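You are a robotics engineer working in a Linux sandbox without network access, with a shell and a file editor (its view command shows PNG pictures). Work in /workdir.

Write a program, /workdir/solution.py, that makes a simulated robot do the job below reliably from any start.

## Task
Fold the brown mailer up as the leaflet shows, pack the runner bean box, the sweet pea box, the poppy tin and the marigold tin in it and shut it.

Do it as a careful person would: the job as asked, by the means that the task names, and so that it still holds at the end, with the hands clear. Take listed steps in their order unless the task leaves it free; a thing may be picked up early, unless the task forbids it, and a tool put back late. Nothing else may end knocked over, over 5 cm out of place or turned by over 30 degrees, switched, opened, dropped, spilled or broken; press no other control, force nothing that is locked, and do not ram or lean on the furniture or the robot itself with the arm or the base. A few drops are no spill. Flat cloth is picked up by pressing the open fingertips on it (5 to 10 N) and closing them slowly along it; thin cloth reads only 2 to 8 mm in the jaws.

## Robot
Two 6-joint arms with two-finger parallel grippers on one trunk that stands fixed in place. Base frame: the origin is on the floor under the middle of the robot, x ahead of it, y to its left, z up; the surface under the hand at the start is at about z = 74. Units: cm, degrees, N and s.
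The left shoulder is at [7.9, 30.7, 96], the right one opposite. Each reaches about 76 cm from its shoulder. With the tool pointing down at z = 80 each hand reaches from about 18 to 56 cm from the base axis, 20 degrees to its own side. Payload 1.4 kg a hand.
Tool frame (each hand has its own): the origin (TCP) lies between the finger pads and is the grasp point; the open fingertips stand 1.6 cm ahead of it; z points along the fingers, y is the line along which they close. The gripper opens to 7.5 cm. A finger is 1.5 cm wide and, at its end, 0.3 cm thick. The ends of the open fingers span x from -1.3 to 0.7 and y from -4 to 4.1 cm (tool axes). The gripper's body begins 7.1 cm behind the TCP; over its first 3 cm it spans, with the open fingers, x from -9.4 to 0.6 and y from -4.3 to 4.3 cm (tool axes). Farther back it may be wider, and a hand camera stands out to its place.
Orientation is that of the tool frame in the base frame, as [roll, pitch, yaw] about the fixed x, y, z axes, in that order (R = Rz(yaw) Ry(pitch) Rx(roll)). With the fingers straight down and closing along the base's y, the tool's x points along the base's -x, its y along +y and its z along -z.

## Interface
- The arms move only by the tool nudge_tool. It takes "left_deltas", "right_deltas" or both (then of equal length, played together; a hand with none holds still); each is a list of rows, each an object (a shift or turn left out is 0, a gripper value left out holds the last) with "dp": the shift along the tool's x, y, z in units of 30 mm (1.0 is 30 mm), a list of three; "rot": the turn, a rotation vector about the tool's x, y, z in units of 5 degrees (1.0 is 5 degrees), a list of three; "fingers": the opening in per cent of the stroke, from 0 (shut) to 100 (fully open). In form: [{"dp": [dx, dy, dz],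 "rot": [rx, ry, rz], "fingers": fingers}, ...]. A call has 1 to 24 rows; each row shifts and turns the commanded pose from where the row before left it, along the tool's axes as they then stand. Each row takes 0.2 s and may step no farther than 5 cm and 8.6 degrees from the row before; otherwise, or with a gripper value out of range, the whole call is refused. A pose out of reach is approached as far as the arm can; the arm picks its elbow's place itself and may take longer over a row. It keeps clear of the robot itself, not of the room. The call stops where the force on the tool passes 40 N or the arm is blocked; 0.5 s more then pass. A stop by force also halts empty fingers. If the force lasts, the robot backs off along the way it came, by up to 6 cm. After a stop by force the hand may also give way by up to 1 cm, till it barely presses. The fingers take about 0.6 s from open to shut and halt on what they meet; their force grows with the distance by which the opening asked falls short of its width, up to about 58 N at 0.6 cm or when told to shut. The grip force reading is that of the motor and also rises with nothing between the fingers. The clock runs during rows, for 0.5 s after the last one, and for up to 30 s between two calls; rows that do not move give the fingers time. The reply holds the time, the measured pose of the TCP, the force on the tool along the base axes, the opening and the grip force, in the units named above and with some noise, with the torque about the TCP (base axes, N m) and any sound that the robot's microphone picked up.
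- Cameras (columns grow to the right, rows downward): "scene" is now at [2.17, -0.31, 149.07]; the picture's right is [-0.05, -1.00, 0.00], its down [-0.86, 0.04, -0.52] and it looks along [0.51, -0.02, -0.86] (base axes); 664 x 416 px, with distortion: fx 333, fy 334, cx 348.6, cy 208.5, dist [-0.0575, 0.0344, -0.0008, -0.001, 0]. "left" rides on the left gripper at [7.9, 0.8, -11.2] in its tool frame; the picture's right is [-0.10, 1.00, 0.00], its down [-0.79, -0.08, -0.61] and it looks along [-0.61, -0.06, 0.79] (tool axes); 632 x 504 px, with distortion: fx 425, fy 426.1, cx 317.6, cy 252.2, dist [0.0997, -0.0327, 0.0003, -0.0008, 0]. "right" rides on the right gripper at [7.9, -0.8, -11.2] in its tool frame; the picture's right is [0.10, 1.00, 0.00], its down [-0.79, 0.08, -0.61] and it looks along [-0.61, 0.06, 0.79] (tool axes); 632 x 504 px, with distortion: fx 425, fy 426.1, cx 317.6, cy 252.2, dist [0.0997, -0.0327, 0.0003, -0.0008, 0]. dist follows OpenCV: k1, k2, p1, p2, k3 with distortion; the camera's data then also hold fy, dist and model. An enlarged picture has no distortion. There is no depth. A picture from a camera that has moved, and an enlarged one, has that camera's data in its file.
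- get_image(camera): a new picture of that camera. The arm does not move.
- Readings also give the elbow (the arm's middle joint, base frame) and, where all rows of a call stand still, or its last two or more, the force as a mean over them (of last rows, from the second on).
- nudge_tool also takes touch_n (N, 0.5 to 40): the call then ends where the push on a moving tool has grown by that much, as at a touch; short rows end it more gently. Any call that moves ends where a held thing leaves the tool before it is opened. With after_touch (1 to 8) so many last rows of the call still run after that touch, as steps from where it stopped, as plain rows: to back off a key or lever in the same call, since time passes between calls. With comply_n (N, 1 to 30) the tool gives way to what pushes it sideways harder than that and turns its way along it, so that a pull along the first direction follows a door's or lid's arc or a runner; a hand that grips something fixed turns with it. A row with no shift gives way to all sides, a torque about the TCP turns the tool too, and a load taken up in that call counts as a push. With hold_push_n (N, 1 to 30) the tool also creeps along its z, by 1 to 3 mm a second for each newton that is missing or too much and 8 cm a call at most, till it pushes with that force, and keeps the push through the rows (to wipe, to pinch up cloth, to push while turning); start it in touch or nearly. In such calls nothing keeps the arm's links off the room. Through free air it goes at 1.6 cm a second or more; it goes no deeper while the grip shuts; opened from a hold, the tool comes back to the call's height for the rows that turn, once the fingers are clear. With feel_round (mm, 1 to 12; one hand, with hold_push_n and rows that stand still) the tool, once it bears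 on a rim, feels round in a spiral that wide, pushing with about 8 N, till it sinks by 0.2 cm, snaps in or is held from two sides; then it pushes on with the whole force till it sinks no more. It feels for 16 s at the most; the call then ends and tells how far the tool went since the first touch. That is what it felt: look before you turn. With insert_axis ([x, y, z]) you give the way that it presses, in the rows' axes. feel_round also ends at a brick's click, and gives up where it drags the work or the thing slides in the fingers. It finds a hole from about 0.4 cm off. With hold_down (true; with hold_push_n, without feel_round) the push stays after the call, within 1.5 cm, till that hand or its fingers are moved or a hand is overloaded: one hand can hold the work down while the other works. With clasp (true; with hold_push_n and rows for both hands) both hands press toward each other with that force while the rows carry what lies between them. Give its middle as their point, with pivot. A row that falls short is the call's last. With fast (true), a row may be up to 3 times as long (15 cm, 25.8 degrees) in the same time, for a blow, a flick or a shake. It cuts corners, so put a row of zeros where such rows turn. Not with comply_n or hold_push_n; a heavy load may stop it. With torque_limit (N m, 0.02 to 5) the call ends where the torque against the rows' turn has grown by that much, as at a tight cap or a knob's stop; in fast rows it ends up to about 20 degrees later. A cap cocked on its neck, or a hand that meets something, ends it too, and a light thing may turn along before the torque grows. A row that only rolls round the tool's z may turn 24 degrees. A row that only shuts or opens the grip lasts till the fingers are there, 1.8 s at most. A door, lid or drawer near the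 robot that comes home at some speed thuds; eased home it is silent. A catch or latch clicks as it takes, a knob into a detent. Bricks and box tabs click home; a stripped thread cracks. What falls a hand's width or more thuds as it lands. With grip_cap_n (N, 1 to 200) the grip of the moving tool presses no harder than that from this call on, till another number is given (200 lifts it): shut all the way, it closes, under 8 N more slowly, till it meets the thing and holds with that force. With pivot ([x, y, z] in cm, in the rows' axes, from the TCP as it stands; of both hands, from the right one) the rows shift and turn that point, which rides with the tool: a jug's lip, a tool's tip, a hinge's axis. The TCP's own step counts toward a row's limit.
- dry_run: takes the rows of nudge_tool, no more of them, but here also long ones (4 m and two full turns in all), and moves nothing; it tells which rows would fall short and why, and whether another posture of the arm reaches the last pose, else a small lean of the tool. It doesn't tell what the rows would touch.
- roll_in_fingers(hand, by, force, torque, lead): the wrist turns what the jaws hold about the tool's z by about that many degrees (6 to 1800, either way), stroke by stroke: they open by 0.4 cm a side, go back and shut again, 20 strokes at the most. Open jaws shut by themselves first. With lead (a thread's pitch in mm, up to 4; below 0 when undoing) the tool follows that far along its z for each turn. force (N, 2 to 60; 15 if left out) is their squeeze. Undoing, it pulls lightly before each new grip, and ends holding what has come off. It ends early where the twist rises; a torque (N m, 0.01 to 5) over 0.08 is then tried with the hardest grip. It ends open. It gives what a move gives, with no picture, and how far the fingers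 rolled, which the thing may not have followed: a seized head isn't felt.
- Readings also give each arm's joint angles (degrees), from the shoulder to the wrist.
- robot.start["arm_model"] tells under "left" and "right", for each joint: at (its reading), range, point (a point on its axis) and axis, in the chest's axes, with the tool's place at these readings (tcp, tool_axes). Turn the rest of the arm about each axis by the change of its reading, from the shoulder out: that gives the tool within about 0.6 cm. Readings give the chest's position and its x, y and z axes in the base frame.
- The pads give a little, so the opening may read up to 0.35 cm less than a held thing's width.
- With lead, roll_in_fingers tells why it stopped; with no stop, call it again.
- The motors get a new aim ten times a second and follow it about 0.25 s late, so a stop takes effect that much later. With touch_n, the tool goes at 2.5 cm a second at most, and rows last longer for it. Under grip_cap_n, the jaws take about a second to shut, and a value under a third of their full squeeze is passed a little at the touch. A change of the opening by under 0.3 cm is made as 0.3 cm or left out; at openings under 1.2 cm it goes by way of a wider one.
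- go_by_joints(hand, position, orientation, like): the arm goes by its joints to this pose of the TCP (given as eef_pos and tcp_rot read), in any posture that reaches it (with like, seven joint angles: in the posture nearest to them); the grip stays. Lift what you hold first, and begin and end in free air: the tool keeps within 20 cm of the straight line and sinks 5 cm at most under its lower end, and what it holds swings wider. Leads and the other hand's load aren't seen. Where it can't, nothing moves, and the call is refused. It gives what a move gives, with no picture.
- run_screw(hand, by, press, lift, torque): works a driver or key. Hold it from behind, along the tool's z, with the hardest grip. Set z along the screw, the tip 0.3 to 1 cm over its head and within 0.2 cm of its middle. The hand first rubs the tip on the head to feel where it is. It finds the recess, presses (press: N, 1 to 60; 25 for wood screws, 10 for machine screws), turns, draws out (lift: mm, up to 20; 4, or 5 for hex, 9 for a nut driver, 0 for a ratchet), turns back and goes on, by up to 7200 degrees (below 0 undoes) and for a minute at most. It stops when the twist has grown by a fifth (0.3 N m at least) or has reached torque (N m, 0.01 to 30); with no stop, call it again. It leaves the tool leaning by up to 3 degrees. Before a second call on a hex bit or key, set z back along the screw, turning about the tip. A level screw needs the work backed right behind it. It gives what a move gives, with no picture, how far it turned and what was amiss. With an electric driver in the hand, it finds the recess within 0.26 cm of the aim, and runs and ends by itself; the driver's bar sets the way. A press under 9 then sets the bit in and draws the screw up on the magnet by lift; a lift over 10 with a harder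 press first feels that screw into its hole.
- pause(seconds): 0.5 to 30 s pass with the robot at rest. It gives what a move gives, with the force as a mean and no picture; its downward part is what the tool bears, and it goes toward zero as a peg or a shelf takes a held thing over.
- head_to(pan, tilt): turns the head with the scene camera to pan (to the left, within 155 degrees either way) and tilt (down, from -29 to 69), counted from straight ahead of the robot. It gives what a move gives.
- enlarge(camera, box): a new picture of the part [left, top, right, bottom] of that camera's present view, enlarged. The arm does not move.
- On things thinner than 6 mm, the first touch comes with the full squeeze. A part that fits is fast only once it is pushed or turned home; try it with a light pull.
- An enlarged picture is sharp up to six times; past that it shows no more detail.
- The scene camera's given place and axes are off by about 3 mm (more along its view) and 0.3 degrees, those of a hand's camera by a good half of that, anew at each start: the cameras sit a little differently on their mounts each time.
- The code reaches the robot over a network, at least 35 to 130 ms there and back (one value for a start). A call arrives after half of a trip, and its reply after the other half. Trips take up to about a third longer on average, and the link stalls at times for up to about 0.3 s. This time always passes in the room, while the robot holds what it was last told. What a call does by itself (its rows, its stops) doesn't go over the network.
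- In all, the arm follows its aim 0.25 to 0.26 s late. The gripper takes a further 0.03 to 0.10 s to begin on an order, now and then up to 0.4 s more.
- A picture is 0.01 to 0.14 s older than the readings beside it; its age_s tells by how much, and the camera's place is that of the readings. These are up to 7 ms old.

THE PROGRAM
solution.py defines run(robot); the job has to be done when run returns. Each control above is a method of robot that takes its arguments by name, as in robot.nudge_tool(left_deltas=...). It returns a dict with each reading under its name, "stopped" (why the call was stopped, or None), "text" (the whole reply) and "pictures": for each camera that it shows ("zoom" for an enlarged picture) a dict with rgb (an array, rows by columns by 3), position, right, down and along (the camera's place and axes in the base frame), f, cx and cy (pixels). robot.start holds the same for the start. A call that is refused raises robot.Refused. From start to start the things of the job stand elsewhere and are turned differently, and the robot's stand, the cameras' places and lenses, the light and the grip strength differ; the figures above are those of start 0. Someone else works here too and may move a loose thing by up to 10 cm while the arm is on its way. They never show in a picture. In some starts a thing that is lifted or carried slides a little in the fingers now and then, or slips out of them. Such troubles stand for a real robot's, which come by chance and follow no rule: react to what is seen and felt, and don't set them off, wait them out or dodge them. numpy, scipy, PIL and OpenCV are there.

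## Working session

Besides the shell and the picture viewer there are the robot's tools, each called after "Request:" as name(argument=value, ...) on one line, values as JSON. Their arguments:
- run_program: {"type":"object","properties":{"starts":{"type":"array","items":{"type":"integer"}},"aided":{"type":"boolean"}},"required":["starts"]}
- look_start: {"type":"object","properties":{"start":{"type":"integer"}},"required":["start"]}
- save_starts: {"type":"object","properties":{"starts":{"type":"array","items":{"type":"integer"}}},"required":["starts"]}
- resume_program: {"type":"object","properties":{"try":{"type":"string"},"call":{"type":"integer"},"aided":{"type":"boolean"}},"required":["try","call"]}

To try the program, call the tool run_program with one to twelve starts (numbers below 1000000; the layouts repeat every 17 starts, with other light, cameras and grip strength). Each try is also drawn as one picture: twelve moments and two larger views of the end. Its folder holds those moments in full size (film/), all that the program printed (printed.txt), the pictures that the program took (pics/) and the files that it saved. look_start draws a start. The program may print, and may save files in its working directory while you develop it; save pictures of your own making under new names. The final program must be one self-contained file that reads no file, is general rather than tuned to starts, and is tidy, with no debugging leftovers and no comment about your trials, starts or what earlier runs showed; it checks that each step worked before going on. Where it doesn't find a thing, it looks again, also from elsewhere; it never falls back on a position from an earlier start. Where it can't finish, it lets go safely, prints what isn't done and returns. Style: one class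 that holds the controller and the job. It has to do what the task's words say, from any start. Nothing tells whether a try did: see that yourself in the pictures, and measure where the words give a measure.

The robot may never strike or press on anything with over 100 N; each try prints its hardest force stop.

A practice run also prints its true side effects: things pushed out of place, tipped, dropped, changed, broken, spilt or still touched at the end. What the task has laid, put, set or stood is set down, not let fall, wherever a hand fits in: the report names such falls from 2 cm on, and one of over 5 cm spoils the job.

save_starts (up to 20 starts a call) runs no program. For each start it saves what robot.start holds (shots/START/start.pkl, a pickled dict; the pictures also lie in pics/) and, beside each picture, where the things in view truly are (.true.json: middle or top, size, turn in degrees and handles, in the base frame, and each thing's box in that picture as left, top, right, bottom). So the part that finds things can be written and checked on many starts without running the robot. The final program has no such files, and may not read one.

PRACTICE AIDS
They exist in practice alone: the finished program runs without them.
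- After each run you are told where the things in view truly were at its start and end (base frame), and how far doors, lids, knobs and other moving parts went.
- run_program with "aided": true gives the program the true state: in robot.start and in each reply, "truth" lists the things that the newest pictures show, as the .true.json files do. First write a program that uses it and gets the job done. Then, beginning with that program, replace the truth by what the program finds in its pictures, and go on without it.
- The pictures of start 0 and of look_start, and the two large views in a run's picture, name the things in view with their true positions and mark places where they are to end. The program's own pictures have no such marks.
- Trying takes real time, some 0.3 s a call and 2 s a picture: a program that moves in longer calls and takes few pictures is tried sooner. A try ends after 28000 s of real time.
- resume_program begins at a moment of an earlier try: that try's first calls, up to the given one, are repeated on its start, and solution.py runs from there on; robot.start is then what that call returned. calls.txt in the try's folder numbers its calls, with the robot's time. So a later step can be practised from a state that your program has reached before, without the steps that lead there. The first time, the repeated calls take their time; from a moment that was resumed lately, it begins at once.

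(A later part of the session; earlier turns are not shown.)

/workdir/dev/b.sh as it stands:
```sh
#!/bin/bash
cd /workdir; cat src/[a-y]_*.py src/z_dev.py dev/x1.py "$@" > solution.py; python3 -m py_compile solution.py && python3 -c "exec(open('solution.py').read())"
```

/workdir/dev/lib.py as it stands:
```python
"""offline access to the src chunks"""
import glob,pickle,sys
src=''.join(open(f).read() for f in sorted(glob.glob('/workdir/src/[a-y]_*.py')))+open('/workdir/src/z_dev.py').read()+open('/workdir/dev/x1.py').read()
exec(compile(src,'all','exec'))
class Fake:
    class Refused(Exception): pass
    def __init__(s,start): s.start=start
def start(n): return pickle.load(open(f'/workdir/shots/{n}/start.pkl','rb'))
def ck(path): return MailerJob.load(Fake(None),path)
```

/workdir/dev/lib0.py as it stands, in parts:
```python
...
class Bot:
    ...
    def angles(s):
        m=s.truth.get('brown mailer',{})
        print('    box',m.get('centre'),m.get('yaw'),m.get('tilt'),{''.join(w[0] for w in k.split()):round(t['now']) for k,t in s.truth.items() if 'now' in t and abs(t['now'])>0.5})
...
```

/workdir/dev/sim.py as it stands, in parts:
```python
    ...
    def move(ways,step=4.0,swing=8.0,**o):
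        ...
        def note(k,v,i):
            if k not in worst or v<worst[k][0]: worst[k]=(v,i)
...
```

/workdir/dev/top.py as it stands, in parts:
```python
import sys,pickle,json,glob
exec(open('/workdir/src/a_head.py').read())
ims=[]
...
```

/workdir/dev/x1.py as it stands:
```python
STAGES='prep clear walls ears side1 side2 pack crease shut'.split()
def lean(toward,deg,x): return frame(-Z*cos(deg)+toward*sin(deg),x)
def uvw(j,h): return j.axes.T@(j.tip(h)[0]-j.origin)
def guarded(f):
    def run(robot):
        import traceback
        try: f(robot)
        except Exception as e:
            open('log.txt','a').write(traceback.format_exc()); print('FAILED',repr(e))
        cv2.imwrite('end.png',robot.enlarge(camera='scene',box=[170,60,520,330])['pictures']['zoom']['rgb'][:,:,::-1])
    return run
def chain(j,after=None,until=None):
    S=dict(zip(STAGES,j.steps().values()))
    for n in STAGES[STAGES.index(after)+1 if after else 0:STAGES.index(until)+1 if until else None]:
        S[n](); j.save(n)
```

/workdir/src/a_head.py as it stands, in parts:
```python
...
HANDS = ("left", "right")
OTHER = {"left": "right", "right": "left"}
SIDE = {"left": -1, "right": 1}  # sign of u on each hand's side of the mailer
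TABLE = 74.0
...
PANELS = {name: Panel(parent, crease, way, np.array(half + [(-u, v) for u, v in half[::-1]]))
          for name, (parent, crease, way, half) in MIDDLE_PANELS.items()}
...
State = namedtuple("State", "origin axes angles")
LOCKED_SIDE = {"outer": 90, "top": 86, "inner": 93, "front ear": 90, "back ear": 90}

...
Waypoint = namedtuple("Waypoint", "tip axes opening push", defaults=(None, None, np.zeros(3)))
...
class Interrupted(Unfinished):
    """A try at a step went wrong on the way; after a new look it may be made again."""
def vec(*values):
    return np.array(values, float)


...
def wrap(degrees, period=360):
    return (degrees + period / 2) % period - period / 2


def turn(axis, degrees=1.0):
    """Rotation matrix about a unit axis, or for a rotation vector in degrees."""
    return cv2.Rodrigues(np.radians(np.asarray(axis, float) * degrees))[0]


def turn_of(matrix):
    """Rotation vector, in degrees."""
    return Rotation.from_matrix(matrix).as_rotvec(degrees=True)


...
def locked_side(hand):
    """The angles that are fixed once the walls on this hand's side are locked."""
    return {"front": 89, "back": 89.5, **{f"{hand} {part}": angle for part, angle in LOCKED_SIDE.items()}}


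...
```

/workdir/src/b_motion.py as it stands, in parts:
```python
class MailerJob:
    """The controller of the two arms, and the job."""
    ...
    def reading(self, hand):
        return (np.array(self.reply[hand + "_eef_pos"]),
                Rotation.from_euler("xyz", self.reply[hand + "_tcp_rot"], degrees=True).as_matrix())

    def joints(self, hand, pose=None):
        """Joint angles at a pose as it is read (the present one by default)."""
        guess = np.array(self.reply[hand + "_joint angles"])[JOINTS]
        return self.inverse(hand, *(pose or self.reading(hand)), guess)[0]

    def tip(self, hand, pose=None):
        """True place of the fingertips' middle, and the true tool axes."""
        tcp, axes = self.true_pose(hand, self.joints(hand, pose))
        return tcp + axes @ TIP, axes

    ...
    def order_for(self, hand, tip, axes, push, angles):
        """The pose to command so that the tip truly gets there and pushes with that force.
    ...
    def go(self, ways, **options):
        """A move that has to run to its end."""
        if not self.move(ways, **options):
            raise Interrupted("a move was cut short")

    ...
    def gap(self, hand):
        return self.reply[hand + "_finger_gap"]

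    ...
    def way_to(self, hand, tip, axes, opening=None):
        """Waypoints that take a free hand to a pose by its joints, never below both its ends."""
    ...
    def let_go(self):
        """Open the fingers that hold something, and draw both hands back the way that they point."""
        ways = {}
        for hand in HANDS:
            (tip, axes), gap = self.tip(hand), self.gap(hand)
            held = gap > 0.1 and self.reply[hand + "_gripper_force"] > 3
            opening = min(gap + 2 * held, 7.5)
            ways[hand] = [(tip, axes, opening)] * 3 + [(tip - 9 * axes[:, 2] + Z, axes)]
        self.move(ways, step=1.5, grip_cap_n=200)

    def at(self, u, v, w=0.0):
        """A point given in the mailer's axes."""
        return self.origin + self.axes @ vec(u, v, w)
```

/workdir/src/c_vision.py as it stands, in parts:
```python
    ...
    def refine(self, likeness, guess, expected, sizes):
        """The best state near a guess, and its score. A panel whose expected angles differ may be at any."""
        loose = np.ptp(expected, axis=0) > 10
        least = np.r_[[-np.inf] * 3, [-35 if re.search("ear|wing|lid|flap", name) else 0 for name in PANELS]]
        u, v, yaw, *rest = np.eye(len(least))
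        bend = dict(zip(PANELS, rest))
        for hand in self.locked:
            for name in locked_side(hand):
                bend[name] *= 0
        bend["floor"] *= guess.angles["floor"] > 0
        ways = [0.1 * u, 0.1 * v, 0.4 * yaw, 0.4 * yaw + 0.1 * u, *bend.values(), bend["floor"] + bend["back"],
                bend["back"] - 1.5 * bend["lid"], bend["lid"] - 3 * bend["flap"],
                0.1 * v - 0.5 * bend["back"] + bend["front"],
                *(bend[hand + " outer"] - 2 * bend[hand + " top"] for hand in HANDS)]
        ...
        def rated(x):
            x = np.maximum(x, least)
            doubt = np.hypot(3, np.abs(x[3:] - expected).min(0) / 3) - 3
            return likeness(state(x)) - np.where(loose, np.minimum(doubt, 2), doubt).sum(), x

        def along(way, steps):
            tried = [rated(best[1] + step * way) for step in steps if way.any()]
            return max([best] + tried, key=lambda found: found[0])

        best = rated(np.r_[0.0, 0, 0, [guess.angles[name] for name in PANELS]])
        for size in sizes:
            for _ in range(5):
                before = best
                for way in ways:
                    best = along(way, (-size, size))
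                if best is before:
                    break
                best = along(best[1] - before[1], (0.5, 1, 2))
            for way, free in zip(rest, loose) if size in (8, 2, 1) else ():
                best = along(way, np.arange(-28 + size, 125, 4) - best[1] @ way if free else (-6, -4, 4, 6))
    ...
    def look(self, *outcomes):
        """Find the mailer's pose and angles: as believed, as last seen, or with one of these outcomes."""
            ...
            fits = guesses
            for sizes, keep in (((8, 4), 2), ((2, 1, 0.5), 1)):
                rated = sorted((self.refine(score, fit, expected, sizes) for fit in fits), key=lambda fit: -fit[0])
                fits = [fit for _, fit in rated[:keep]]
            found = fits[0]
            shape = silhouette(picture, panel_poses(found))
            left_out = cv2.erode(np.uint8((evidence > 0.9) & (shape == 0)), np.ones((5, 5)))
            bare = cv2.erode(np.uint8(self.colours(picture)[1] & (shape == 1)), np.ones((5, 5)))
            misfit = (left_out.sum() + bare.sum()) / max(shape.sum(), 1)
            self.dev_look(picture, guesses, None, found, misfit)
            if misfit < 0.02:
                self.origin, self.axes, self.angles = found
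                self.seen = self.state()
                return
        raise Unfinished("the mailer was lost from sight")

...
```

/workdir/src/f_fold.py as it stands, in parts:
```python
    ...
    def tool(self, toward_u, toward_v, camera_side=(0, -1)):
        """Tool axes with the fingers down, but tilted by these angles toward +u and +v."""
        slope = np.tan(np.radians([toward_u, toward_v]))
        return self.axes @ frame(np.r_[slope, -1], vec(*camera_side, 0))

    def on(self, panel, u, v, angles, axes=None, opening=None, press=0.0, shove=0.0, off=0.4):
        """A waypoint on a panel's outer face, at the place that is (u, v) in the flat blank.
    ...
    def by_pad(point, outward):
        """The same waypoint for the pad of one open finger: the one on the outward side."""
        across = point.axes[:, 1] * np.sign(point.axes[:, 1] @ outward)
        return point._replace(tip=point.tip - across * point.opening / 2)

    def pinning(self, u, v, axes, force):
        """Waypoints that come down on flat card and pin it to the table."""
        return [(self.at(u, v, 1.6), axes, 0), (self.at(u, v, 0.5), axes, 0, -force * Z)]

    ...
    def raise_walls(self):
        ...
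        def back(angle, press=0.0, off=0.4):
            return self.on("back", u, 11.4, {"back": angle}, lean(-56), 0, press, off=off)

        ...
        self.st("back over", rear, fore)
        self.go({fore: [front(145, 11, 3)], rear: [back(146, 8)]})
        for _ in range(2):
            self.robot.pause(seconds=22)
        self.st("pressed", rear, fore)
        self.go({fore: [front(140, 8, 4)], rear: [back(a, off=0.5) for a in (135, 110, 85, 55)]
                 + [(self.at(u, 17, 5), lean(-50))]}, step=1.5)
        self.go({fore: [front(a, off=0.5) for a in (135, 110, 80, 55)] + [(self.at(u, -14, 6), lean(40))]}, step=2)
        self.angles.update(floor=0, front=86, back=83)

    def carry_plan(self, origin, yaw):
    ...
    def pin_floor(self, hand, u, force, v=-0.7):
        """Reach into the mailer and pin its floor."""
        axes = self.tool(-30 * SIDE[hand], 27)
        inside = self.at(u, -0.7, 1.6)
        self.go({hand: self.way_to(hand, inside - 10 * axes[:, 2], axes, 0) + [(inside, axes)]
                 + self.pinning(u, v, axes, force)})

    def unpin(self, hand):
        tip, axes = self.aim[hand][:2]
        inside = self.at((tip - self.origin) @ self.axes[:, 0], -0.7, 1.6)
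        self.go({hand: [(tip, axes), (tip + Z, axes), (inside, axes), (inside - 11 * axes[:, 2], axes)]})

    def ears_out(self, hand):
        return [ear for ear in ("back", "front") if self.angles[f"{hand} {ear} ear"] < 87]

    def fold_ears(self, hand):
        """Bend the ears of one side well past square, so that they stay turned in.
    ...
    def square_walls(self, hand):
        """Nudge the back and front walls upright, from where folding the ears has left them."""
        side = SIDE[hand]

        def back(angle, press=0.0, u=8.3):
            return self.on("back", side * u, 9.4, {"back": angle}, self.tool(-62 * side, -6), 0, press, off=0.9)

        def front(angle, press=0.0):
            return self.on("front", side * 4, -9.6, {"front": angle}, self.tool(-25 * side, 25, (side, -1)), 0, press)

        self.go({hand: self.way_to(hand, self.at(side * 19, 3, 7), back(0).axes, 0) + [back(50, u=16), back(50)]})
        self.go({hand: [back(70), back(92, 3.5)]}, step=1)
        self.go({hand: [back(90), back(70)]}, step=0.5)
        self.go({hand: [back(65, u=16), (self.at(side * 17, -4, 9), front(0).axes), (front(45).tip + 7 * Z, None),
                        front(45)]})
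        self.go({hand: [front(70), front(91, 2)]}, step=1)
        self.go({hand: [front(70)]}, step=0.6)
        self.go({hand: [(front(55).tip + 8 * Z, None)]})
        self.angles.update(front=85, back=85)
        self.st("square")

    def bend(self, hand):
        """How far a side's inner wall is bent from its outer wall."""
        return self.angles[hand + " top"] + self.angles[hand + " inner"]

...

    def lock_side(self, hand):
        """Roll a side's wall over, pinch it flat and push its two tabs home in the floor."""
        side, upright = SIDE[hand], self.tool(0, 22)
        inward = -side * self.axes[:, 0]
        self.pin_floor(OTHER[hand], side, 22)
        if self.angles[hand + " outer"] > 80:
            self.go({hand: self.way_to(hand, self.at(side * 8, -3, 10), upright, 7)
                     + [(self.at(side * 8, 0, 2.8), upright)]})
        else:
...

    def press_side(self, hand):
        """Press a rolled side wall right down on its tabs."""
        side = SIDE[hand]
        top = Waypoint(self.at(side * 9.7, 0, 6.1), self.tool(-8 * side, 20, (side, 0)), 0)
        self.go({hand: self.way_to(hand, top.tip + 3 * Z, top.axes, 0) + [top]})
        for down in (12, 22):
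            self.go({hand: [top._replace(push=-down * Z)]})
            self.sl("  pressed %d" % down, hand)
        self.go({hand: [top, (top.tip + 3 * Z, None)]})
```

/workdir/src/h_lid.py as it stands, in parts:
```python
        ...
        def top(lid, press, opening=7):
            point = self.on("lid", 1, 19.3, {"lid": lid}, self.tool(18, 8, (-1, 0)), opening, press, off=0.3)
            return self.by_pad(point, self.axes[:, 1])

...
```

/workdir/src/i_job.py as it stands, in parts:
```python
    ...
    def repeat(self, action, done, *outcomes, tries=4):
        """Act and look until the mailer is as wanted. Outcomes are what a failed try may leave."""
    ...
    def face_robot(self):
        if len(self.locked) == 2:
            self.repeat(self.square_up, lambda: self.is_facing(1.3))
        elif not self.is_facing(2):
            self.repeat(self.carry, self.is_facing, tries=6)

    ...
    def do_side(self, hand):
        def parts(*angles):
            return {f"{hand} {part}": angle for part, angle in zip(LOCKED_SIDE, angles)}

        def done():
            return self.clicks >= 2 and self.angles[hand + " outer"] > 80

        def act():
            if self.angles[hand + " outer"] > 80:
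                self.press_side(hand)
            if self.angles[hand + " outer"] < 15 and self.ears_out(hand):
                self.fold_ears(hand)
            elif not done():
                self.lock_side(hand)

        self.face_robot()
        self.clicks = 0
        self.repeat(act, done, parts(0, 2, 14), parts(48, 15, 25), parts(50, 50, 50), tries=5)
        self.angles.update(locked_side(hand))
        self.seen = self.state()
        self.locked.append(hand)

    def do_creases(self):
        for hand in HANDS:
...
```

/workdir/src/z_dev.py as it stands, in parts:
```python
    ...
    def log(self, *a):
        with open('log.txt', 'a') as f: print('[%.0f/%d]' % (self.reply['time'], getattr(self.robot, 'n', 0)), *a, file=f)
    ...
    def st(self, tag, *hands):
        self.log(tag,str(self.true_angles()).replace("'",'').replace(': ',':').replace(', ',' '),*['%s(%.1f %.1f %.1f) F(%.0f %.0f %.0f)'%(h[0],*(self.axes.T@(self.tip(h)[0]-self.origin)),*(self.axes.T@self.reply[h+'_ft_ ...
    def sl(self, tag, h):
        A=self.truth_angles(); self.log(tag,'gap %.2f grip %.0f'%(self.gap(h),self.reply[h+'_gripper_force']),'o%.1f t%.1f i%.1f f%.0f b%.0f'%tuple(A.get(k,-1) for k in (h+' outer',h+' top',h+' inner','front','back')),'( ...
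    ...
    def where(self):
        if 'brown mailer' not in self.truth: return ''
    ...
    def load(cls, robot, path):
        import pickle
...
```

```bash
cd /workdir && cat > dev/e38.py <<'E'
@guarded
def run(robot):
    j=MailerJob.load(robot,'078_start17/ears'); j.reply=robot.start; j.note(robot.start); j.origin=vec(40.8,-1.3,74); j.axes=turn(Z,-89); h='right'
    for k in HANDS: j.command[k]=j.reading(k); j.aim[k]=Waypoint(*j.tip(k))
    j.aim[h]=j.aim[h]._replace(push=-4*Z); j.command[h]=j.order_for(h,*j.aim[h][:2],-4*Z,j.joints(h))[0]
    j.move({'left':[j.aim['left']._replace(push=-8*Z)]})
    U=j.axes[:,0]
    def f(g,w,out,down=0,**o):
        j.move({h:[Waypoint(j.at(9.2+g/2,0,w),j.tool(0,22),g,out*U-down*Z)]*(2 if not down else 1)},step=.5,**o); j.sl('g%s w%s out%s d%d'%(g,w,out,down),h); j.log('     F',j.axes.T@j.reply[h+'_ft_force'],j.axes.T@j.reply['left_ft_force'],j.where())
    for g,out in ((1.3,0),(1.3,2),(1.3,4),(1.3,6),(1.1,3)):
        f(2.3,2.4,0); f(g,2.4,out); f(g,1.0,out,5); f(g,1.0,out,10)
        if j.clicks>=2: break
E
dev/b.sh dev/e38.py
```

```text
(no output)
```

Request:
resume_program(try="078_start17", call=203, aided=true)

```text
start 17: the program ran to its end; ended at 581 s after 23 calls; force stops 0; side effects: seed mailer is still touched; seed mailer right side is still touched; seed mailer right inner is still touched; picture: runs/082_start17/film.png
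truly, at the start (base frame, cm): brown mailer middle [55.4, -15.8, 74.1], turned 89.0 degrees; runner bean box middle [48.2, 15.4, 75.0], turned -145.0 degrees; brown mailer inside top [55.0, -15.8, 74.3], turned 89.0 degrees; sweet pea box middle [37.2, 35.2, 74.9], turned -101.0 degrees; poppy tin middle [38.3, -37.8, 74.8], turned -77.0 degrees; marigold tin middle [47.8, -45.8, 74.8], turned -144.0 degrees; brown mailer tuck flap middle [30.4, -15.3, 74.1], turned to -0.0 degrees (shut 90.0, open 0.0); brown mailer left lid wing middle [38.1, -26.5, 74.1], turned to 0.0 degrees (shut 90.0, open 0.0); brown mailer lid middle [38.5, -15.5, 74.1], turned to -0.0 degrees (shut 90.0, open 0.0); brown mailer left back ear middle [46.7, -27.9, 74.1], turned to 0.0 degrees (shut 90.0, open 0.0); brown mailer back wall middle [46.8, -15.6, 74.1], turned to -0.0 degrees (shut 90.0, open 0.0); brown mailer right lid wing middle [38.6, -4.4, 74.1], turned to 0.0 degrees (shut 90.0, open 0.0); brown mailer left outer wall middle [55.1, -28.8, 74.1], turned to -0.0 degrees (shut 90.0, open 0.0); brown mailer right back ear middle [47.3, -3.4, 74.1], turned to 0.0 degrees (shut 90.0, open 0.0); brown mailer left wall top middle [55.1, -32.1, 74.1], turned to 0.0 degrees (shut 90.0, open 0.0); brown mailer left inner wall middle [55.0, -35.2, 74.1], turned to 0.0 degrees (shut 90.0, open 0.0)
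truly, at the end (base frame, cm): brown mailer middle [41.0, -2.0, 74.1], turned -90.0 degrees; brown mailer inside top [41.4, -2.0, 74.3], turned -90.0 degrees; brown mailer right outer wall middle [41.0, -12.1, 77.1], turned to 89.8 degrees (shut 90.0, open 0.0); brown mailer right inner wall middle [41.0, -11.4, 77.3], turned to 109.0 degrees (shut 90.0, open 0.0); brown mailer right front ear middle [37.7, -11.8, 77.0], turned to 89.5 degrees (shut 90.0, open 0.0); brown mailer right wall top middle [41.0, -11.8, 80.1], turned to 69.5 degrees (shut 90.0, open 0.0); brown mailer front wall middle [35.2, -2.1, 77.0], turned to 87.2 degrees (shut 90.0, open 0.0); brown mailer right back ear middle [44.4, -11.8, 77.1], turned to 89.5 degrees (shut 90.0, open 0.0); brown mailer back wall middle [46.9, -2.0, 77.1], turned to 85.1 degrees (shut 90.0, open 0.0); brown mailer left front ear middle [37.5, 7.2, 77.0], turned to 102.5 degrees (shut 90.0, open 0.0); brown mailer left back ear middle [44.3, 7.6, 77.1], turned to 93.8 degrees (shut 90.0, open 0.0); brown mailer left outer wall middle [40.9, 11.0, 74.2], turned to 0.0 degrees (shut 90.0, open 0.0); brown mailer right lid wing middle [47.7, -13.0, 85.5], turned to 0.2 degrees (shut 90.0, open 0.0); brown mailer lid middle [47.6, -2.0, 85.4], turned to 0.0 degrees (shut 90.0, open 0.0); brown mailer left wall top middle [40.8, 14.2, 74.2], turned to -0.0 degrees (shut 90.0, open 0.0); brown mailer left lid wing middle [47.5, 9.1, 85.5], turned to 0.7 degrees (shut 90.0, open 0.0)
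truly, parts that move: brown mailer tuck flap turns from 90 (shut) to 0 (open) degrees: -0 at the start, -0 to -0 on the way, -0 at the end; brown mailer left lid wing turns from 90 (shut) to 0 (open) degrees: 0 at the start, 0 to 0.7 on the way, 0.7 at the end; brown mailer lid turns from 90 (shut) to 0 (open) degrees: -0 at the start, -0 to -0 on the way, 0 at the end; brown mailer left back ear turns from 90 (shut) to 0 (open) degrees: 0 at the start, 0 to 93.9 on the way, 93.8 at the end; brown mailer back wall turns from 90 (shut) to 0 (open) degrees: -0 at the start, -0 to 85.2 on the way, 85.1 at the end; brown mailer right lid wing turns from 90 (shut) to 0 (open) degrees: 0 at the start, 0 to 0.2 on the way, 0.2 at the end; brown mailer left outer wall turns from 90 (shut) to 0 (open) degrees: -0 at the start, -0 to -0 on the way, 0 at the end; brown mailer right back ear turns from 90 (shut) to 0 (open) degrees: 0 at the start, 0 to 90.2 on the way, 89.5 at the end
```

```bash
cd /workdir && cut -c1-150 runs/082_start17/log.txt
```

```text
[554/174] g2.3 w2.4 out0 d0 gap 2.32 grip 2 o88.6 t80.0 i83.5 f87 b85 (9.2 -0.3 1.9) Fz -4 
[554/174]      F [-2.33  4.24 -3.6 ] [-1.44 -2.28 25.7 ] box 0.4 0.1 0.1/0
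[556/175] !! ['stopped in row 2 (right hand): the held thing left the tool; the commanded pose is now the measured one']
[557/176] g1.3 w2.4 out0 d0 gap 1.16 grip 5 o89.7 t69.7 i107.0 f87 b85 (9.8 -0.3 1.9) Fz -2 
[557/176]      F [ 1.16 -2.22 -2.5 ] [ 0.22  1.2  11.4 ] box 0.3 0.1 0.1/0
[558/177] g1.3 w1.0 out0 d5 gap 1.16 grip 6 o89.7 t69.7 i107.1 f87 b85 (9.8 -0.2 1.7) Fz 10 
[558/177]      F [ 1.87 -1.63  9.5 ] [ 2.12  1.26 10.7 ] box 0.3 0.1 0.1/0
[560/178] g1.3 w1.0 out0 d10 gap 1.20 grip 7 o89.7 t69.8 i107.2 f87 b85 (9.9 -0.2 1.0) Fz 10 
[560/178]      F [ 1.5  -0.23 10.5 ] [ 0.79 -0.61 10.1 ] box 0.3 0.1 0.1/0
[562/179] g2.3 w2.4 out0 d0 gap 2.39 grip 0 o89.7 t69.7 i107.3 f87 b85 (10.2 -0.1 2.1) Fz -0 
[562/179]      F [ 0.5  -0.01 -0.5 ] [ 0.2  0.1 12.3] box 0.3 0.1 0.1/0
[563/180] g1.3 w2.4 out2 d0 gap 1.29 grip 1 o89.7 t69.7 i107.5 f87 b85 (10.1 -0.2 2.3) Fz -2 
[563/180]      F [-2.06  2.04 -1.9 ] [ 1.11  0.58 11.  ] box 0.4 0.1 0.1/0
[564/181] g1.3 w1.0 out2 d5 gap 1.29 grip 0 o89.7 t69.7 i107.4 f87 b85 (10.2 -0.4 0.6) Fz 2 
[564/181]      F [-1.19  0.52  1.5 ] [ 0.61  0.49 11.  ] box 0.4 0.1 0.1/0
[565/182] g1.3 w1.0 out2 d10 gap 1.29 grip 1 o89.7 t69.7 i107.4 f87 b85 (10.2 -0.5 0.5) Fz 9 
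[565/182]      F [-0.41 -0.49  8.7 ] [ 1.32  1.18 10.2 ] box 0.4 0.1 0.1/0
[566/183] g2.3 w2.4 out0 d0 gap 2.30 grip 0 o89.7 t69.7 i107.4 f87 b85 (10.3 -0.1 2.1) Fz -0 
[566/183]      F [ 0.1  0.2 -0.3] [ 0.29 -0.61 11.6 ] box 0.4 0.1 0.1/0
[568/184] g1.3 w2.4 out4 d0 gap 1.35 grip 2 o89.7 t69.7 i107.6 f87 b85 (10.4 -0.0 2.2) Fz -2 
[568/184]      F [-4.95  2.79 -2.1 ] [1.63 1.77 9.2 ] box 0.5 0.1 0.1/0
[569/185] g1.3 w1.0 out4 d5 gap 1.31 grip 1 o89.7 t69.7 i107.6 f87 b85 (10.3 -0.1 0.8) Fz 2 
[569/185]      F [-2.29  0.84  2.2 ] [ 0.73  1.79 10.  ] box 0.5 0.1 0.1/0
[570/186] g1.3 w1.0 out4 d10 gap 1.33 grip 2 o89.7 t69.7 i107.7 f87 b85 (10.4 -0.3 0.5) Fz 9 
[570/186]      F [-2.8   0.25  8.9 ] [1.31 0.78 9.8 ] box 0.5 0.1 0.1/0
[572/187] g2.3 w2.4 out0 d0 gap 2.36 grip 0 o89.7 t69.7 i107.7 f87 b85 (10.2 0.1 2.2) Fz -1 
[572/187]      F [-0.19  0.3  -1.2 ] [ 0.52  0.89 11.8 ] box 0.5 0.1 0.1/0
[573/188] g1.3 w2.4 out6 d0 gap 1.31 grip 2 o89.8 t69.5 i108.5 f87 b85 (10.7 0.1 2.2) Fz 1 
[573/188]      F [-3.1  -0.25  0.9 ] [3.22 1.34 8.  ] box 0.7 0.2 0.1/-1
[574/189] g1.3 w1.0 out6 d5 gap 1.31 grip 2 o89.8 t69.6 i108.6 f87 b85 (10.7 0.0 0.6) Fz 4 
[574/189]      F [-4.67  1.98  4.4 ] [2.02 1.26 8.7 ] box 0.7 0.2 0.1/-1
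[576/190] g1.3 w1.0 out6 d10 gap 1.31 grip 2 o89.8 t69.5 i108.6 f87 b85 (10.8 -0.1 0.6) Fz 9 
[576/190]      F [-4.78  1.18  9.1 ] [2.61 0.75 8.3 ] box 0.7 0.2 0.1/-1
[577/191] g2.3 w2.4 out0 d0 gap 2.34 grip 0 o89.8 t69.5 i108.6 f87 b85 (10.1 0.0 2.2) Fz -1 
[577/191]      F [-0.88  0.92 -0.6 ] [ 1.   -0.02 11.1 ] box 0.7 0.2 0.1/-1
[578/192] g1.1 w2.4 out3 d0 gap 1.14 grip 1 o89.8 t69.5 i108.6 f87 b85 (10.5 0.0 2.2) Fz -1 
[578/192]      F [-2.02 -0.86 -1.1 ] [ 0.6  -0.01 11.8 ] box 0.7 0.2 0.1/-1
[580/193] g1.1 w1.0 out3 d5 gap 1.12 grip 3 o89.8 t69.4 i109.0 f87 b85 (10.4 -0.3 0.6) Fz 5 
[580/193]      F [ 0.56 -2.51  4.8 ] [ 0.41  0.29 10.6 ] box 0.7 0.2 0.1/-1
[581/194] g1.1 w1.0 out3 d10 gap 1.12 grip 2 o89.8 t69.5 i109.0 f87 b85 (10.6 -0.4 0.5) Fz 10 
[581/194]      F [-1.43 -1.58 10.1 ] [2.21 0.66 9.6 ] box 0.7 0.2 0.1/-1
```

```bash
cd /workdir && cat > dev/e38.py <<'E'
@guarded
def run(robot):
    j=MailerJob.load(robot,'078_start17/ears'); j.reply=robot.start; j.note(robot.start); j.origin=vec(40.8,-1.3,74); j.axes=turn(Z,-89); h='right'
    for k in HANDS: j.command[k]=j.reading(k); j.aim[k]=Waypoint(*j.tip(k))
    j.aim[h]=j.aim[h]._replace(push=-4*Z); j.command[h]=j.order_for(h,*j.aim[h][:2],-4*Z,j.joints(h))[0]
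    j.move({'left':[j.aim['left']._replace(tip=j.at(1,-.7,1.5),push=0*Z)]})
    P=Waypoint(j.at(9.6,0,2.0),j.tool(0,22),0)
    j.move({h:[P._replace(opening=2.3)]})
    def f(g,n=3,**o):
        j.move({h:[P._replace(opening=g)]*n},**o); return '%.2f/%.0f'%(j.gap(h),j.reply[h+'_gripper_force'])
    for caps in [(4,10)]*4+[(6,)]*3+[(7.5,)]*3+[(9,)]*3+[(12,)]*3:
        j.sl(' '.join([str(caps),f(1.5,2),f(0,grip_cap_n=200)]+[f(0,grip_cap_n=c) for c in caps]),h)
    for caps in [(5,)]*2+[(7.5,)]*3+[(9,)]*2:
        j.sl(' '.join([str(caps),f(1.5,2)]+[f(0,6,grip_cap_n=c) for c in caps]),h)
E
dev/b.sh dev/e38.py
```

```text
(no output)
```

Request:
resume_program(try="078_start17", call=203, aided=true)

```text
start 17: the program ran to its end; ended at 667 s after 69 calls; force stops 0; side effects: seed mailer is still touched; seed mailer right side is still touched; seed mailer right inner is still touched; picture: runs/083_start17/film.png
truly, at the start (base frame, cm): brown mailer middle [55.4, -15.8, 74.1], turned 89.0 degrees; runner bean box middle [48.2, 15.4, 75.0], turned -145.0 degrees; brown mailer inside top [55.0, -15.8, 74.3], turned 89.0 degrees; sweet pea box middle [37.2, 35.2, 74.9], turned -101.0 degrees; poppy tin middle [38.3, -37.8, 74.8], turned -77.0 degrees; marigold tin middle [47.8, -45.8, 74.8], turned -144.0 degrees; brown mailer tuck flap middle [30.4, -15.3, 74.1], turned to -0.0 degrees (shut 90.0, open 0.0); brown mailer left lid wing middle [38.1, -26.5, 74.1], turned to 0.0 degrees (shut 90.0, open 0.0); brown mailer lid middle [38.5, -15.5, 74.1], turned to -0.0 degrees (shut 90.0, open 0.0); brown mailer left back ear middle [46.7, -27.9, 74.1], turned to 0.0 degrees (shut 90.0, open 0.0); brown mailer back wall middle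 [46.8, -15.6, 74.1], turned to -0.0 degrees (shut 90.0, open 0.0); brown mailer right lid wing middle [38.6, -4.4, 74.1], turned to 0.0 degrees (shut 90.0, open 0.0); brown mailer left outer wall middle [55.1, -28.8, 74.1], turned to -0.0 degrees (shut 90.0, open 0.0); brown mailer right back ear middle [47.3, -3.4, 74.1], turned to 0.0 degrees (shut 90.0, open 0.0); brown mailer left wall top middle [55.1, -32.1, 74.1], turned to 0.0 degrees (shut 90.0, open 0.0); brown mailer left inner wall middle [55.0, -35.2, 74.1], turned to 0.0 degrees (shut 90.0, open 0.0)
truly, at the end (base frame, cm): brown mailer middle [41.1, -1.2, 74.1], turned -89.0 degrees; brown mailer right inner wall middle [41.3, -10.7, 77.3], turned to 111.3 degrees (shut 90.0, open 0.0); brown mailer right outer wall middle [41.4, -11.3, 77.1], turned to 90.0 degrees (shut 90.0, open 0.0); brown mailer right front ear middle [38.0, -11.1, 77.1], turned to 89.6 degrees (shut 90.0, open 0.0); brown mailer right wall top middle [41.3, -11.0, 80.1], turned to 68.7 degrees (shut 90.0, open 0.0); brown mailer front wall middle [35.3, -1.4, 77.0], turned to 85.4 degrees (shut 90.0, open 0.0); brown mailer right back ear middle [44.8, -10.9, 77.2], turned to 89.6 degrees (shut 90.0, open 0.0); brown mailer back wall middle [47.1, -1.1, 77.1], turned to 84.3 degrees (shut 90.0, open 0.0); brown mailer left front ear middle [37.5, 7.9, 77.1], turned to 102.4 degrees (shut 90.0, open 0.0); brown mailer left back ear middle [44.4, 8.4, 77.2], turned to 93.7 degrees (shut 90.0, open 0.0); brown mailer right lid wing middle [48.1, -12.2, 85.5], turned to 0.2 degrees (shut 90.0, open 0.0); brown mailer left outer wall middle [40.8, 11.8, 74.2], turned to 0.1 degrees (shut 90.0, open 0.0); brown mailer lid middle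 [47.9, -1.1, 85.4], turned to 0.0 degrees (shut 90.0, open 0.0); brown mailer left wall top middle [40.8, 15.0, 74.2], turned to -0.0 degrees (shut 90.0, open 0.0); brown mailer left lid wing middle [47.6, 10.0, 85.5], turned to 0.7 degrees (shut 90.0, open 0.0); brown mailer left inner wall middle [40.7, 18.2, 74.2], turned to -0.0 degrees (shut 90.0, open 0.0)
truly, parts that move: brown mailer tuck flap turns from 90 (shut) to 0 (open) degrees: -0 at the start, -0 to -0 on the way, -0 at the end; brown mailer left lid wing turns from 90 (shut) to 0 (open) degrees: 0 at the start, 0 to 0.7 on the way, 0.7 at the end; brown mailer lid turns from 90 (shut) to 0 (open) degrees: -0 at the start, -0 to -0 on the way, 0 at the end; brown mailer left back ear turns from 90 (shut) to 0 (open) degrees: 0 at the start, 0 to 93.9 on the way, 93.7 at the end; brown mailer back wall turns from 90 (shut) to 0 (open) degrees: -0 at the start, -0 to 85.2 on the way, 84.3 at the end; brown mailer right lid wing turns from 90 (shut) to 0 (open) degrees: 0 at the start, 0 to 0.2 on the way, 0.2 at the end; brown mailer left outer wall turns from 90 (shut) to 0 (open) degrees: -0 at the start, -0 to 0.1 on the way, 0.1 at the end; brown mailer right back ear turns from 90 (shut) to 0 (open) degrees: 0 at the start, 0 to 91.2 on the way, 89.6 at the end
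```

```bash
cd /workdir && cut -c1-150 runs/083_start17/log.txt
```

```text
[559/178] (4, 10) 1.54/2 0.84/58 0.91/8 0.91/7 gap 0.91 grip 7 o90.3 t68.5 i111.5 f86 b85 (9.7 -0.3 1.5) Fz -1 
[564/182] (4, 10) 1.37/6 0.86/37 0.86/37 0.86/38 gap 0.86 grip 38 o90.3 t68.8 i111.2 f86 b85 (9.7 -0.2 1.6) Fz 0 
[569/186] (4, 10) 1.48/2 0.84/58 0.91/6 0.91/7 gap 0.91 grip 7 o90.3 t68.7 i111.3 f86 b85 (9.7 -0.2 1.7) Fz -0 
[574/190] (4, 10) 1.37/6 0.84/58 0.91/7 0.91/7 gap 0.91 grip 7 o90.1 t68.4 i111.6 f86 b85 (9.7 -0.2 1.8) Fz -0 
[578/193] (6,) 1.37/5 0.84/58 0.91/10 gap 0.91 grip 10 o90.3 t68.3 i111.7 f86 b85 (9.6 -0.1 1.8) Fz 0 
[582/196] (6,) 1.35/5 0.86/34 0.86/34 gap 0.86 grip 34 o90.3 t68.1 i111.9 f86 b85 (9.6 -0.1 2.0) Fz 0 
[586/199] (6,) 1.48/2 0.84/58 0.91/10 gap 0.91 grip 10 o90.1 t68.8 i111.2 f86 b85 (9.6 -0.1 2.0) Fz 0 
[589/202] (7.5,) 1.37/6 0.86/32 0.86/31 gap 0.86 grip 31 o90.2 t68.4 i111.6 f86 b85 (9.6 -0.1 2.0) Fz -0 
[593/205] (7.5,) 1.48/2 0.84/57 0.91/10 gap 0.91 grip 10 o90.2 t68.3 i111.7 f86 b85 (9.5 -0.1 2.0) Fz 0 
[598/208] (7.5,) 1.54/2 0.84/47 0.91/10 gap 0.91 grip 10 o90.0 t68.6 i111.3 f86 b85 (9.5 -0.1 2.1) Fz 0 
[602/211] (9,) 1.39/6 0.84/58 0.89/13 gap 0.89 grip 13 o90.1 t68.0 i111.9 f86 b85 (9.5 -0.1 2.1) Fz 0 
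[615/214] (9,) 1.54/2 0.87/24 0.87/24 gap 0.87 grip 24 o90.2 t68.9 i111.2 f86 b85 (9.4 0.0 2.2) Fz 0 
[624/217] (9,) 1.50/2 0.87/29 0.87/30 gap 0.87 grip 30 o90.1 t69.0 i111.0 f86 b85 (9.4 -0.0 2.2) Fz -0 
[632/220] (12,) 1.50/2 0.87/28 0.87/27 gap 0.87 grip 27 o90.0 t69.0 i111.1 f86 b85 (9.4 -0.0 2.2) Fz 1 
[636/223] (12,) 1.50/2 0.84/58 0.89/15 gap 0.89 grip 15 o90.0 t68.8 i111.2 f86 b85 (9.4 -0.0 2.3) Fz 0 
[645/226] (12,) 1.54/1 0.87/24 0.87/24 gap 0.87 grip 24 o90.1 t68.8 i111.3 f86 b84 (9.3 -0.0 2.3) Fz 0 
[648/228] (5,) 1.50/2 1.20/5 gap 1.20 grip 5 o90.4 t68.8 i106.6 f86 b84 (9.2 0.0 2.3) Fz 1 
[652/230] (5,) 1.54/2 1.14/4 gap 1.14 grip 4 o90.4 t68.5 i107.7 f86 b84 (9.2 0.0 2.3) Fz 1 
[655/232] (7.5,) 1.35/4 0.91/9 gap 0.91 grip 9 o90.0 t68.4 i111.6 f86 b84 (9.4 0.0 2.3) Fz 1 
[658/234] (7.5,) 1.37/6 1.37/6 gap 1.37 grip 6 o90.4 t70.2 i102.9 f86 b84 (9.1 0.0 2.3) Fz 1 
[661/236] (7.5,) 1.35/6 1.35/5 gap 1.35 grip 5 o90.4 t70.1 i103.1 f86 b84 (9.2 0.0 2.3) Fz 1 
[664/238] (9,) 1.35/7 1.35/5 gap 1.35 grip 5 o90.4 t70.1 i103.2 f86 b84 (9.2 0.0 2.3) Fz 1 
[667/240] (9,) 1.35/6 0.87/25 gap 0.87 grip 25 o90.0 t68.7 i111.3 f85 b84 (9.3 0.0 2.3) Fz -0 
```

```bash
cd /workdir && cat > /tmp/s1.py <<'E'
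exec(open('/workdir/dev/sim.py').read())
for f in sorted(glob.glob('/workdir/runs/07[4-8]*/view*.pkl')):
    d=pickle.load(open(f,'rb'))
    if 'angles' not in d: continue
    G=State(*d['guesses'][0]); m=d['truth']; e=G.axes.T@(m['centre']-G.origin); y=wrap(m['yaw']-turn_of(G.axes)[2])
    if np.abs(e[:2]).max()>.9 or abs(y)>4 or 'view01' in f: print(f[14:],e[:2].round(1),round(y))
E
python3 /tmp/s1.py
```

```text
074_start19/view01.pkl [-0.   2.1] -4
074_start19/view02.pkl [ 0.9 -0.4] 0
074_start19/view13.pkl [0.4 2.2] 18
074_start24/view01.pkl [0.4 2.2] 4
074_start24/view15.pkl [-0.8 -2.4] -10
074_start24/view16.pkl [-0.1 -5.3] 2
074_start24/view17.pkl [-0.1 -5.3] 2
074_start24/view18.pkl [ 0.1 -4.6] 0
074_start24/view19.pkl [ 5.1 -3.9] 25
074_start24/view20.pkl [ 5.1 -3.9] 25
074_start26/view01.pkl [0.3 1.8] -2
074_start28/view01.pkl [-0.1  2.3] 5
074_start28/view15.pkl [-0.7  0.9] 9
074_start30/view01.pkl [0.2 2.3] -3
074_start30/view13.pkl [-0.9  2. ] 15
074_start30/view14.pkl [-5.8  0.4] 2
074_start30/view15.pkl [-2.3  0.1] -1
074_start30/view16.pkl [-3.6 -4.8] -24
074_start30/view17.pkl [-0.8 -6.5] -3
074_start30/view18.pkl [-0.8 -6.5] -3
074_start30/view19.pkl [-1.7 -3. ] 6
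074_start30/view20.pkl [-1.7 -3. ] 6
074_start30/view21.pkl [-0.4 -4.9] 3
074_start30/view22.pkl [-0.4 -4.9] 3
077_start17/view01.pkl [0.4 1.9] -5
077_start17/view02.pkl [-0.7 -6.4] 6
077_start17/view04.pkl [ 5.6 -0.5] 49
077_start20/view01.pkl [-0.3  1.6] -3
077_start21/view01.pkl [-0.1  2.1] 4
077_start21/view04.pkl [-0.2  1. ] 3
077_start22/view01.pkl [0.1 2. ] -4
077_start23/view01.pkl [-0.2  2.3] 6
077_start23/view16.pkl [-2.   0.7] -8
077_start23/view17.pkl [-0.7 -1.5] -1
077_start25/view01.pkl [-0.2  1.2] 2
078_start1/view01.pkl [-0.1  2.3] -5
078_start10/view01.pkl [0.2 2.5] 6
078_start10/view02.pkl [ 1.9 -4. ] 1
078_start10/view07.pkl [ 42.2 -18. ] 11
078_start10/view08.pkl [56.1  6.2] 21
078_start10/view09.pkl [48.8 12.3] 7
078_start10/view10.pkl [48.9 16.5] 10
078_start10/view11.pkl [49.5 16.8] 10
078_start11/view01.pkl [0.2 2.5] 6
078_start12/view01.pkl [0.2 1.6] -5
078_start12/view08.pkl [-2.9 -3.4] -11
078_start14/view01.pkl [-0.2  2.5] -5
078_start15/view01.pkl [0.  1.7] -5
078_start16/view01.pkl [-0.1  1.3] -4
078_start17/view01.pkl [0.4 2. ] -5
078_start17/view11.pkl [-1.5 -0. ] -2
```

```bash
cd /workdir && python3 - <<'E'
import re
def sub(f,a,b,n=1):
    s=open(f).read(); assert s.count(a)>=1,(f,a); open(f,'w').write(s.replace(a,b) if n==0 else s.replace(a,b,n))
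sub('src/c_vision.py','''        least = np.r_[[-np.inf] * 3, [-35 if re.search("ear|wing|lid|flap", name) else 0 for name in PANELS]]
        u, v, yaw, *rest = np.eye(len(least))
''','''        least, most = np.transpose([(-9, 9), (-9, 9), (-30, 30)] + [FOLD_RANGE[name.split()[-1]] for name in PANELS])
        u, v, yaw, *rest = np.eye(len(least))
''')
sub('src/c_vision.py','x = np.maximum(x, least)','x = np.clip(x, least, most)')
sub('src/c_vision.py','''        for size in sizes:
            for _ in range(5):''','''        for way in (v, u, 3 * yaw, v, u) if sizes[0] > 4 else ():
            best = along(way, np.arange(-3.2, 3.3, 0.4))
        for size in sizes:
            for _ in range(5):''')
sub('src/c_vision.py','''            misfit = (left_out.sum() + bare.sum()) / max(shape.sum(), 1)
''','''            misfit = (left_out.sum() + bare.sum() + 1) / (np.sum(shape * (evidence > 0)) + 1)
''')
sub('src/a_head.py','''LOCKED_SIDE = {''','''FOLD_RANGE = {"floor": (0, 30), "front": (0, 96), "back": (0, 96), "lid": (-35, 95), "flap": (-35, 100),
              "ear": (-35, 120), "wing": (-35, 120), "outer": (0, 95), "top": (0, 110), "inner": (0, 115)}
LOCKED_SIDE = {''')
E
(EO=0 OMP_NUM_THREADS=1 timeout 570 python3 dev/evtrack.py '078*' 2>&1 | cut -c1-160)
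```

```text
078_start10/view07.pkl LOST
078_start10/view08.pkl LOST
078_start10/view09.pkl LOST
078_start10/view10.pkl LOST
078_start10/view11.pkl LOST
078/11/06 [0. 0.] 0 ri 0/98 rt 14/81
078/12/08 [-0.2  0. ] 0 lt 84/51 li 16/50
078/12/09 [-0.3 -0.1] 0 lt 49/34 li 44/59
078/12/10 [-0.3  0. ] 1 lt 51/36 li 46/59
078/12/11 [-0.2  0.1] 1 lt 50/36 li 46/59
078/12/12 [-0.2 -0. ] 0 lt 50/38 li 50/59
078/14/07 [-0.  0.] 0 rt 12/82 ri 1/97
078/17/08 [-0.1 -0.2] 0 ri 26/65 rt 85/51
078/17/09 [-0.1 -0.2] 0 ri 50/67 rt 48/29
078/17/10 [-0.  -0.2] 0 ri 46/73 rt 51/22
078/17/11 [-0.  -0.2] 0 ri 42/76 rt 49/15
96 bad 11 mean 1.8487421383647804 t 4.513151229082883
```

```bash
cd /workdir && cat > dev/sub.py <<'E'
def sub(f,a,b,n=1):
    f='/workdir/src/'+f; s=open(f).read(); assert s.count(a)>=1,(f,a); assert n==0 or s.count(a)==1,(f,a,'many'); open(f,'w').write(s.replace(a,b))
def between(f,a,b,new):
    f='/workdir/src/'+f; s=open(f).read(); i=s.index(a); k=s.index(b,i) if b else len(s); open(f,'w').write(s[:i]+new+s[k:])
E
python3 - <<'E'
exec(open('/workdir/dev/sub.py').read())
sub('f_fold.py','''        self.angles.update(floor=0, front=86, back=83)
''','''        # As it springs back, the front wall pushes the mailer off the finger.
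        self.origin, self.axes = self.at(0, 2), self.axes @ turn(Z, 1.5 * u)
        self.angles.update(floor=0, front=86, back=83)
''')
sub('f_fold.py','''                 + self.pinning(u, v, axes, force)})
''','''                 + self.pinning(u, v, axes, force)})
        if self.reply[hand + "_ft_force"][2] > 25:
            self.go({hand: [self.aim[hand]._replace(push=-force * 23 / self.reply[hand + "_ft_force"][2] * Z)]})
''')
sub('f_fold.py','''        self.go({hand: self.way_to(hand, self.at(side * 19, 3, 7), back(0).axes, 0) + [back(50, u=16), back(50)]})
''','''        wide = 1.2 * self.axes[:, 1]
        self.go({hand: self.way_to(hand, self.at(side * 19, 3, 7), back(0).axes, 0)
                 + [(back(50, u=16).tip + wide, None), (back(50).tip + wide, None)]})
''')
between('f_fold.py','    def lock_side(','    def press_side(','''    def gather_side(self, hand):
        """Come astride a side that has sprung back curled, stand it up and turn its inner wall down."""
        side, name = SIDE[hand], hand + " outer"

        def astride(outer, lean, opening, press=0.0, off=0.2):
            point = self.on(name, side * 15, 0, {name: outer}, self.tool(-side * lean, 22), opening, press, off=off)
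            return self.by_pad(point, side * self.axes[:, 0])

        first = astride(self.angles[name], 42, 7.5, off=0.6)
        self.go({hand: self.way_to(hand, first.tip - 5 * first.axes[:, 2], first.axes, 7.5) + [first]})
        self.st("astride", hand)
        for stage in ((70, 38, 7.5, 2), (90, 35, 7.5, 3.5), (90, 30, 4.4, 3.5), (90, 12, 4.4, 3.5), (90, 0, 4.4, 3)):
            self.go({hand: [astride(*stage)]}, step=0.8)
            self.st(str(stage), hand)

    def seat_tabs(self, hand):
        """A hard pinch brings a side's tabs over their slots, and under a light one they can be pushed in.

        The gripper often sticks between the two, so its force is checked.
        """
        pinch = Waypoint(self.at(SIDE[hand] * 9.6, 0, 2.1), self.tool(0, 22), 0)
        for _ in range(14):
            self.move({hand: [pinch._replace(opening=1.7)] * 2}, step=0.5)
            for cap in (200, 5):
                self.move({hand: [pinch] * 3}, grip_cap_n=cap)
            self.sl("pinched", hand)
            if not 0.6 < self.gap(hand) < 1.6:
                raise Interrupted("the side wall is not between the fingers")
            for down in (9, 14, 19, 23) if self.reply[hand + "_gripper_force"] < 16 else ():
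                if self.clicks < 2 and self.tip(hand)[0][2] > TABLE + 0.8:
                    self.move({hand: [pinch._replace(push=-down * Z)]})
                    self.sl("  down %d" % down, hand)
            if self.clicks >= 2:
                break
        self.go({hand: [pinch, pinch._replace(opening=3), pinch._replace(opening=3)]}, grip_cap_n=200)

    def lock_side(self, hand):
        """Roll a side's wall over, pinch it flat and push its two tabs home in the floor."""
        side, other, upright = SIDE[hand], OTHER[hand], self.tool(0, 22)
        self.pin_floor(other, side, 22)
        self.st("pinned", other)
        if self.angles[hand + " outer"] > 80:
            self.go({hand: self.way_to(hand, self.at(side * 8, -3, 10), upright, 7)
                     + [(self.at(side * 8, 0, 2.8), upright)]})
        else:
            if not self.locked and min(self.angles["front"], self.angles["back"]) < 82:
                self.square_walls(hand)
            (self.gather_side if self.angles[hand + " outer"] > 30 and self.bend(hand) > 70 else self.roll_side)(hand)
        self.angles.update({f"{hand} {part}": angle for part, angle in LOCKED_SIDE.items()})
        inward = -2 * side * self.axes[:, 0]
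        for gap, w, down in ((4.6, 2.8, 2), (3.2, 1.6, 4), (2.3, 1.1, 4)):
            self.go({hand: [(self.at(side * (10.2 - gap / 2), 0, w), upright, gap, inward - down * Z)]}, step=0.6)
            self.sl("gap %.1f" % gap, hand)
        # From here on the other hand only keeps the mailer from being lifted.
        self.go({other: [(self.aim[other].tip + 0.7 * Z, None)]})
        self.seat_tabs(hand)
        self.go({hand: [(self.at(side * 9.5, -3, 10), None)]})
        self.unpin(other)

''')
between('i_job.py','        def done():\n            return self.clicks','        self.angles.update(locked_side(hand))','''        def act():
            if self.angles[hand + " outer"] < 15 and self.ears_out(hand):
                self.fold_ears(hand)
            else:
                self.lock_side(hand)

        self.face_robot()
        self.clicks = 0
        self.repeat(act, lambda: self.clicks >= 2 and self.angles[hand + " outer"] > 80,
                    parts(0, 2, 14), parts(48, 15, 25), parts(50, 45, 60), tries=5)
''')
sub('i_job.py','''        self.locked.append(hand)
''','''        self.locked.append(hand)
        self.press_side(hand)
''')
between('f_fold.py','        self.go({hand: self.way_to(hand, top.tip + 3',None,'''        if self.move({hand: self.way_to(hand, top.tip + 3 * Z, top.axes, 0) + [top]}):
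            self.move({hand: [top._replace(push=-12 * Z), top._replace(push=-22 * Z), top]})
        self.sl("pressed", hand)
        self.move({hand: [(self.aim[hand].tip + 4 * Z, None)]})
        self.look()
''')
sub('b_motion.py','''            held = gap > 0.1 and self.reply[hand + "_gripper_force"] > 3
            opening = min(gap + 2 * held, 7.5)
''','''            opening = 0 if gap < 0.1 else 2.5 if gap < 0.6 else 7.5
''')
E
cat > dev/e39.py <<'E'
@guarded
def run(robot):
    j=MailerJob.load(robot,'078_start17/ears'); j.reply=robot.start; j.note(robot.start); j.origin=vec(40.8,-1.3,74); j.axes=turn(Z,-89); h='right'
    for k in HANDS: j.command[k]=j.reading(k); j.aim[k]=Waypoint(*j.tip(k))
    j.astray=True; j.angles.update(front=86,back=84); j.angles.update({'right outer':50,'right top':45,'right inner':60}); j.look()
    chain(j,after='ears',until='side2')
E
dev/b.sh dev/e39.py
```

```text
(no output)
```

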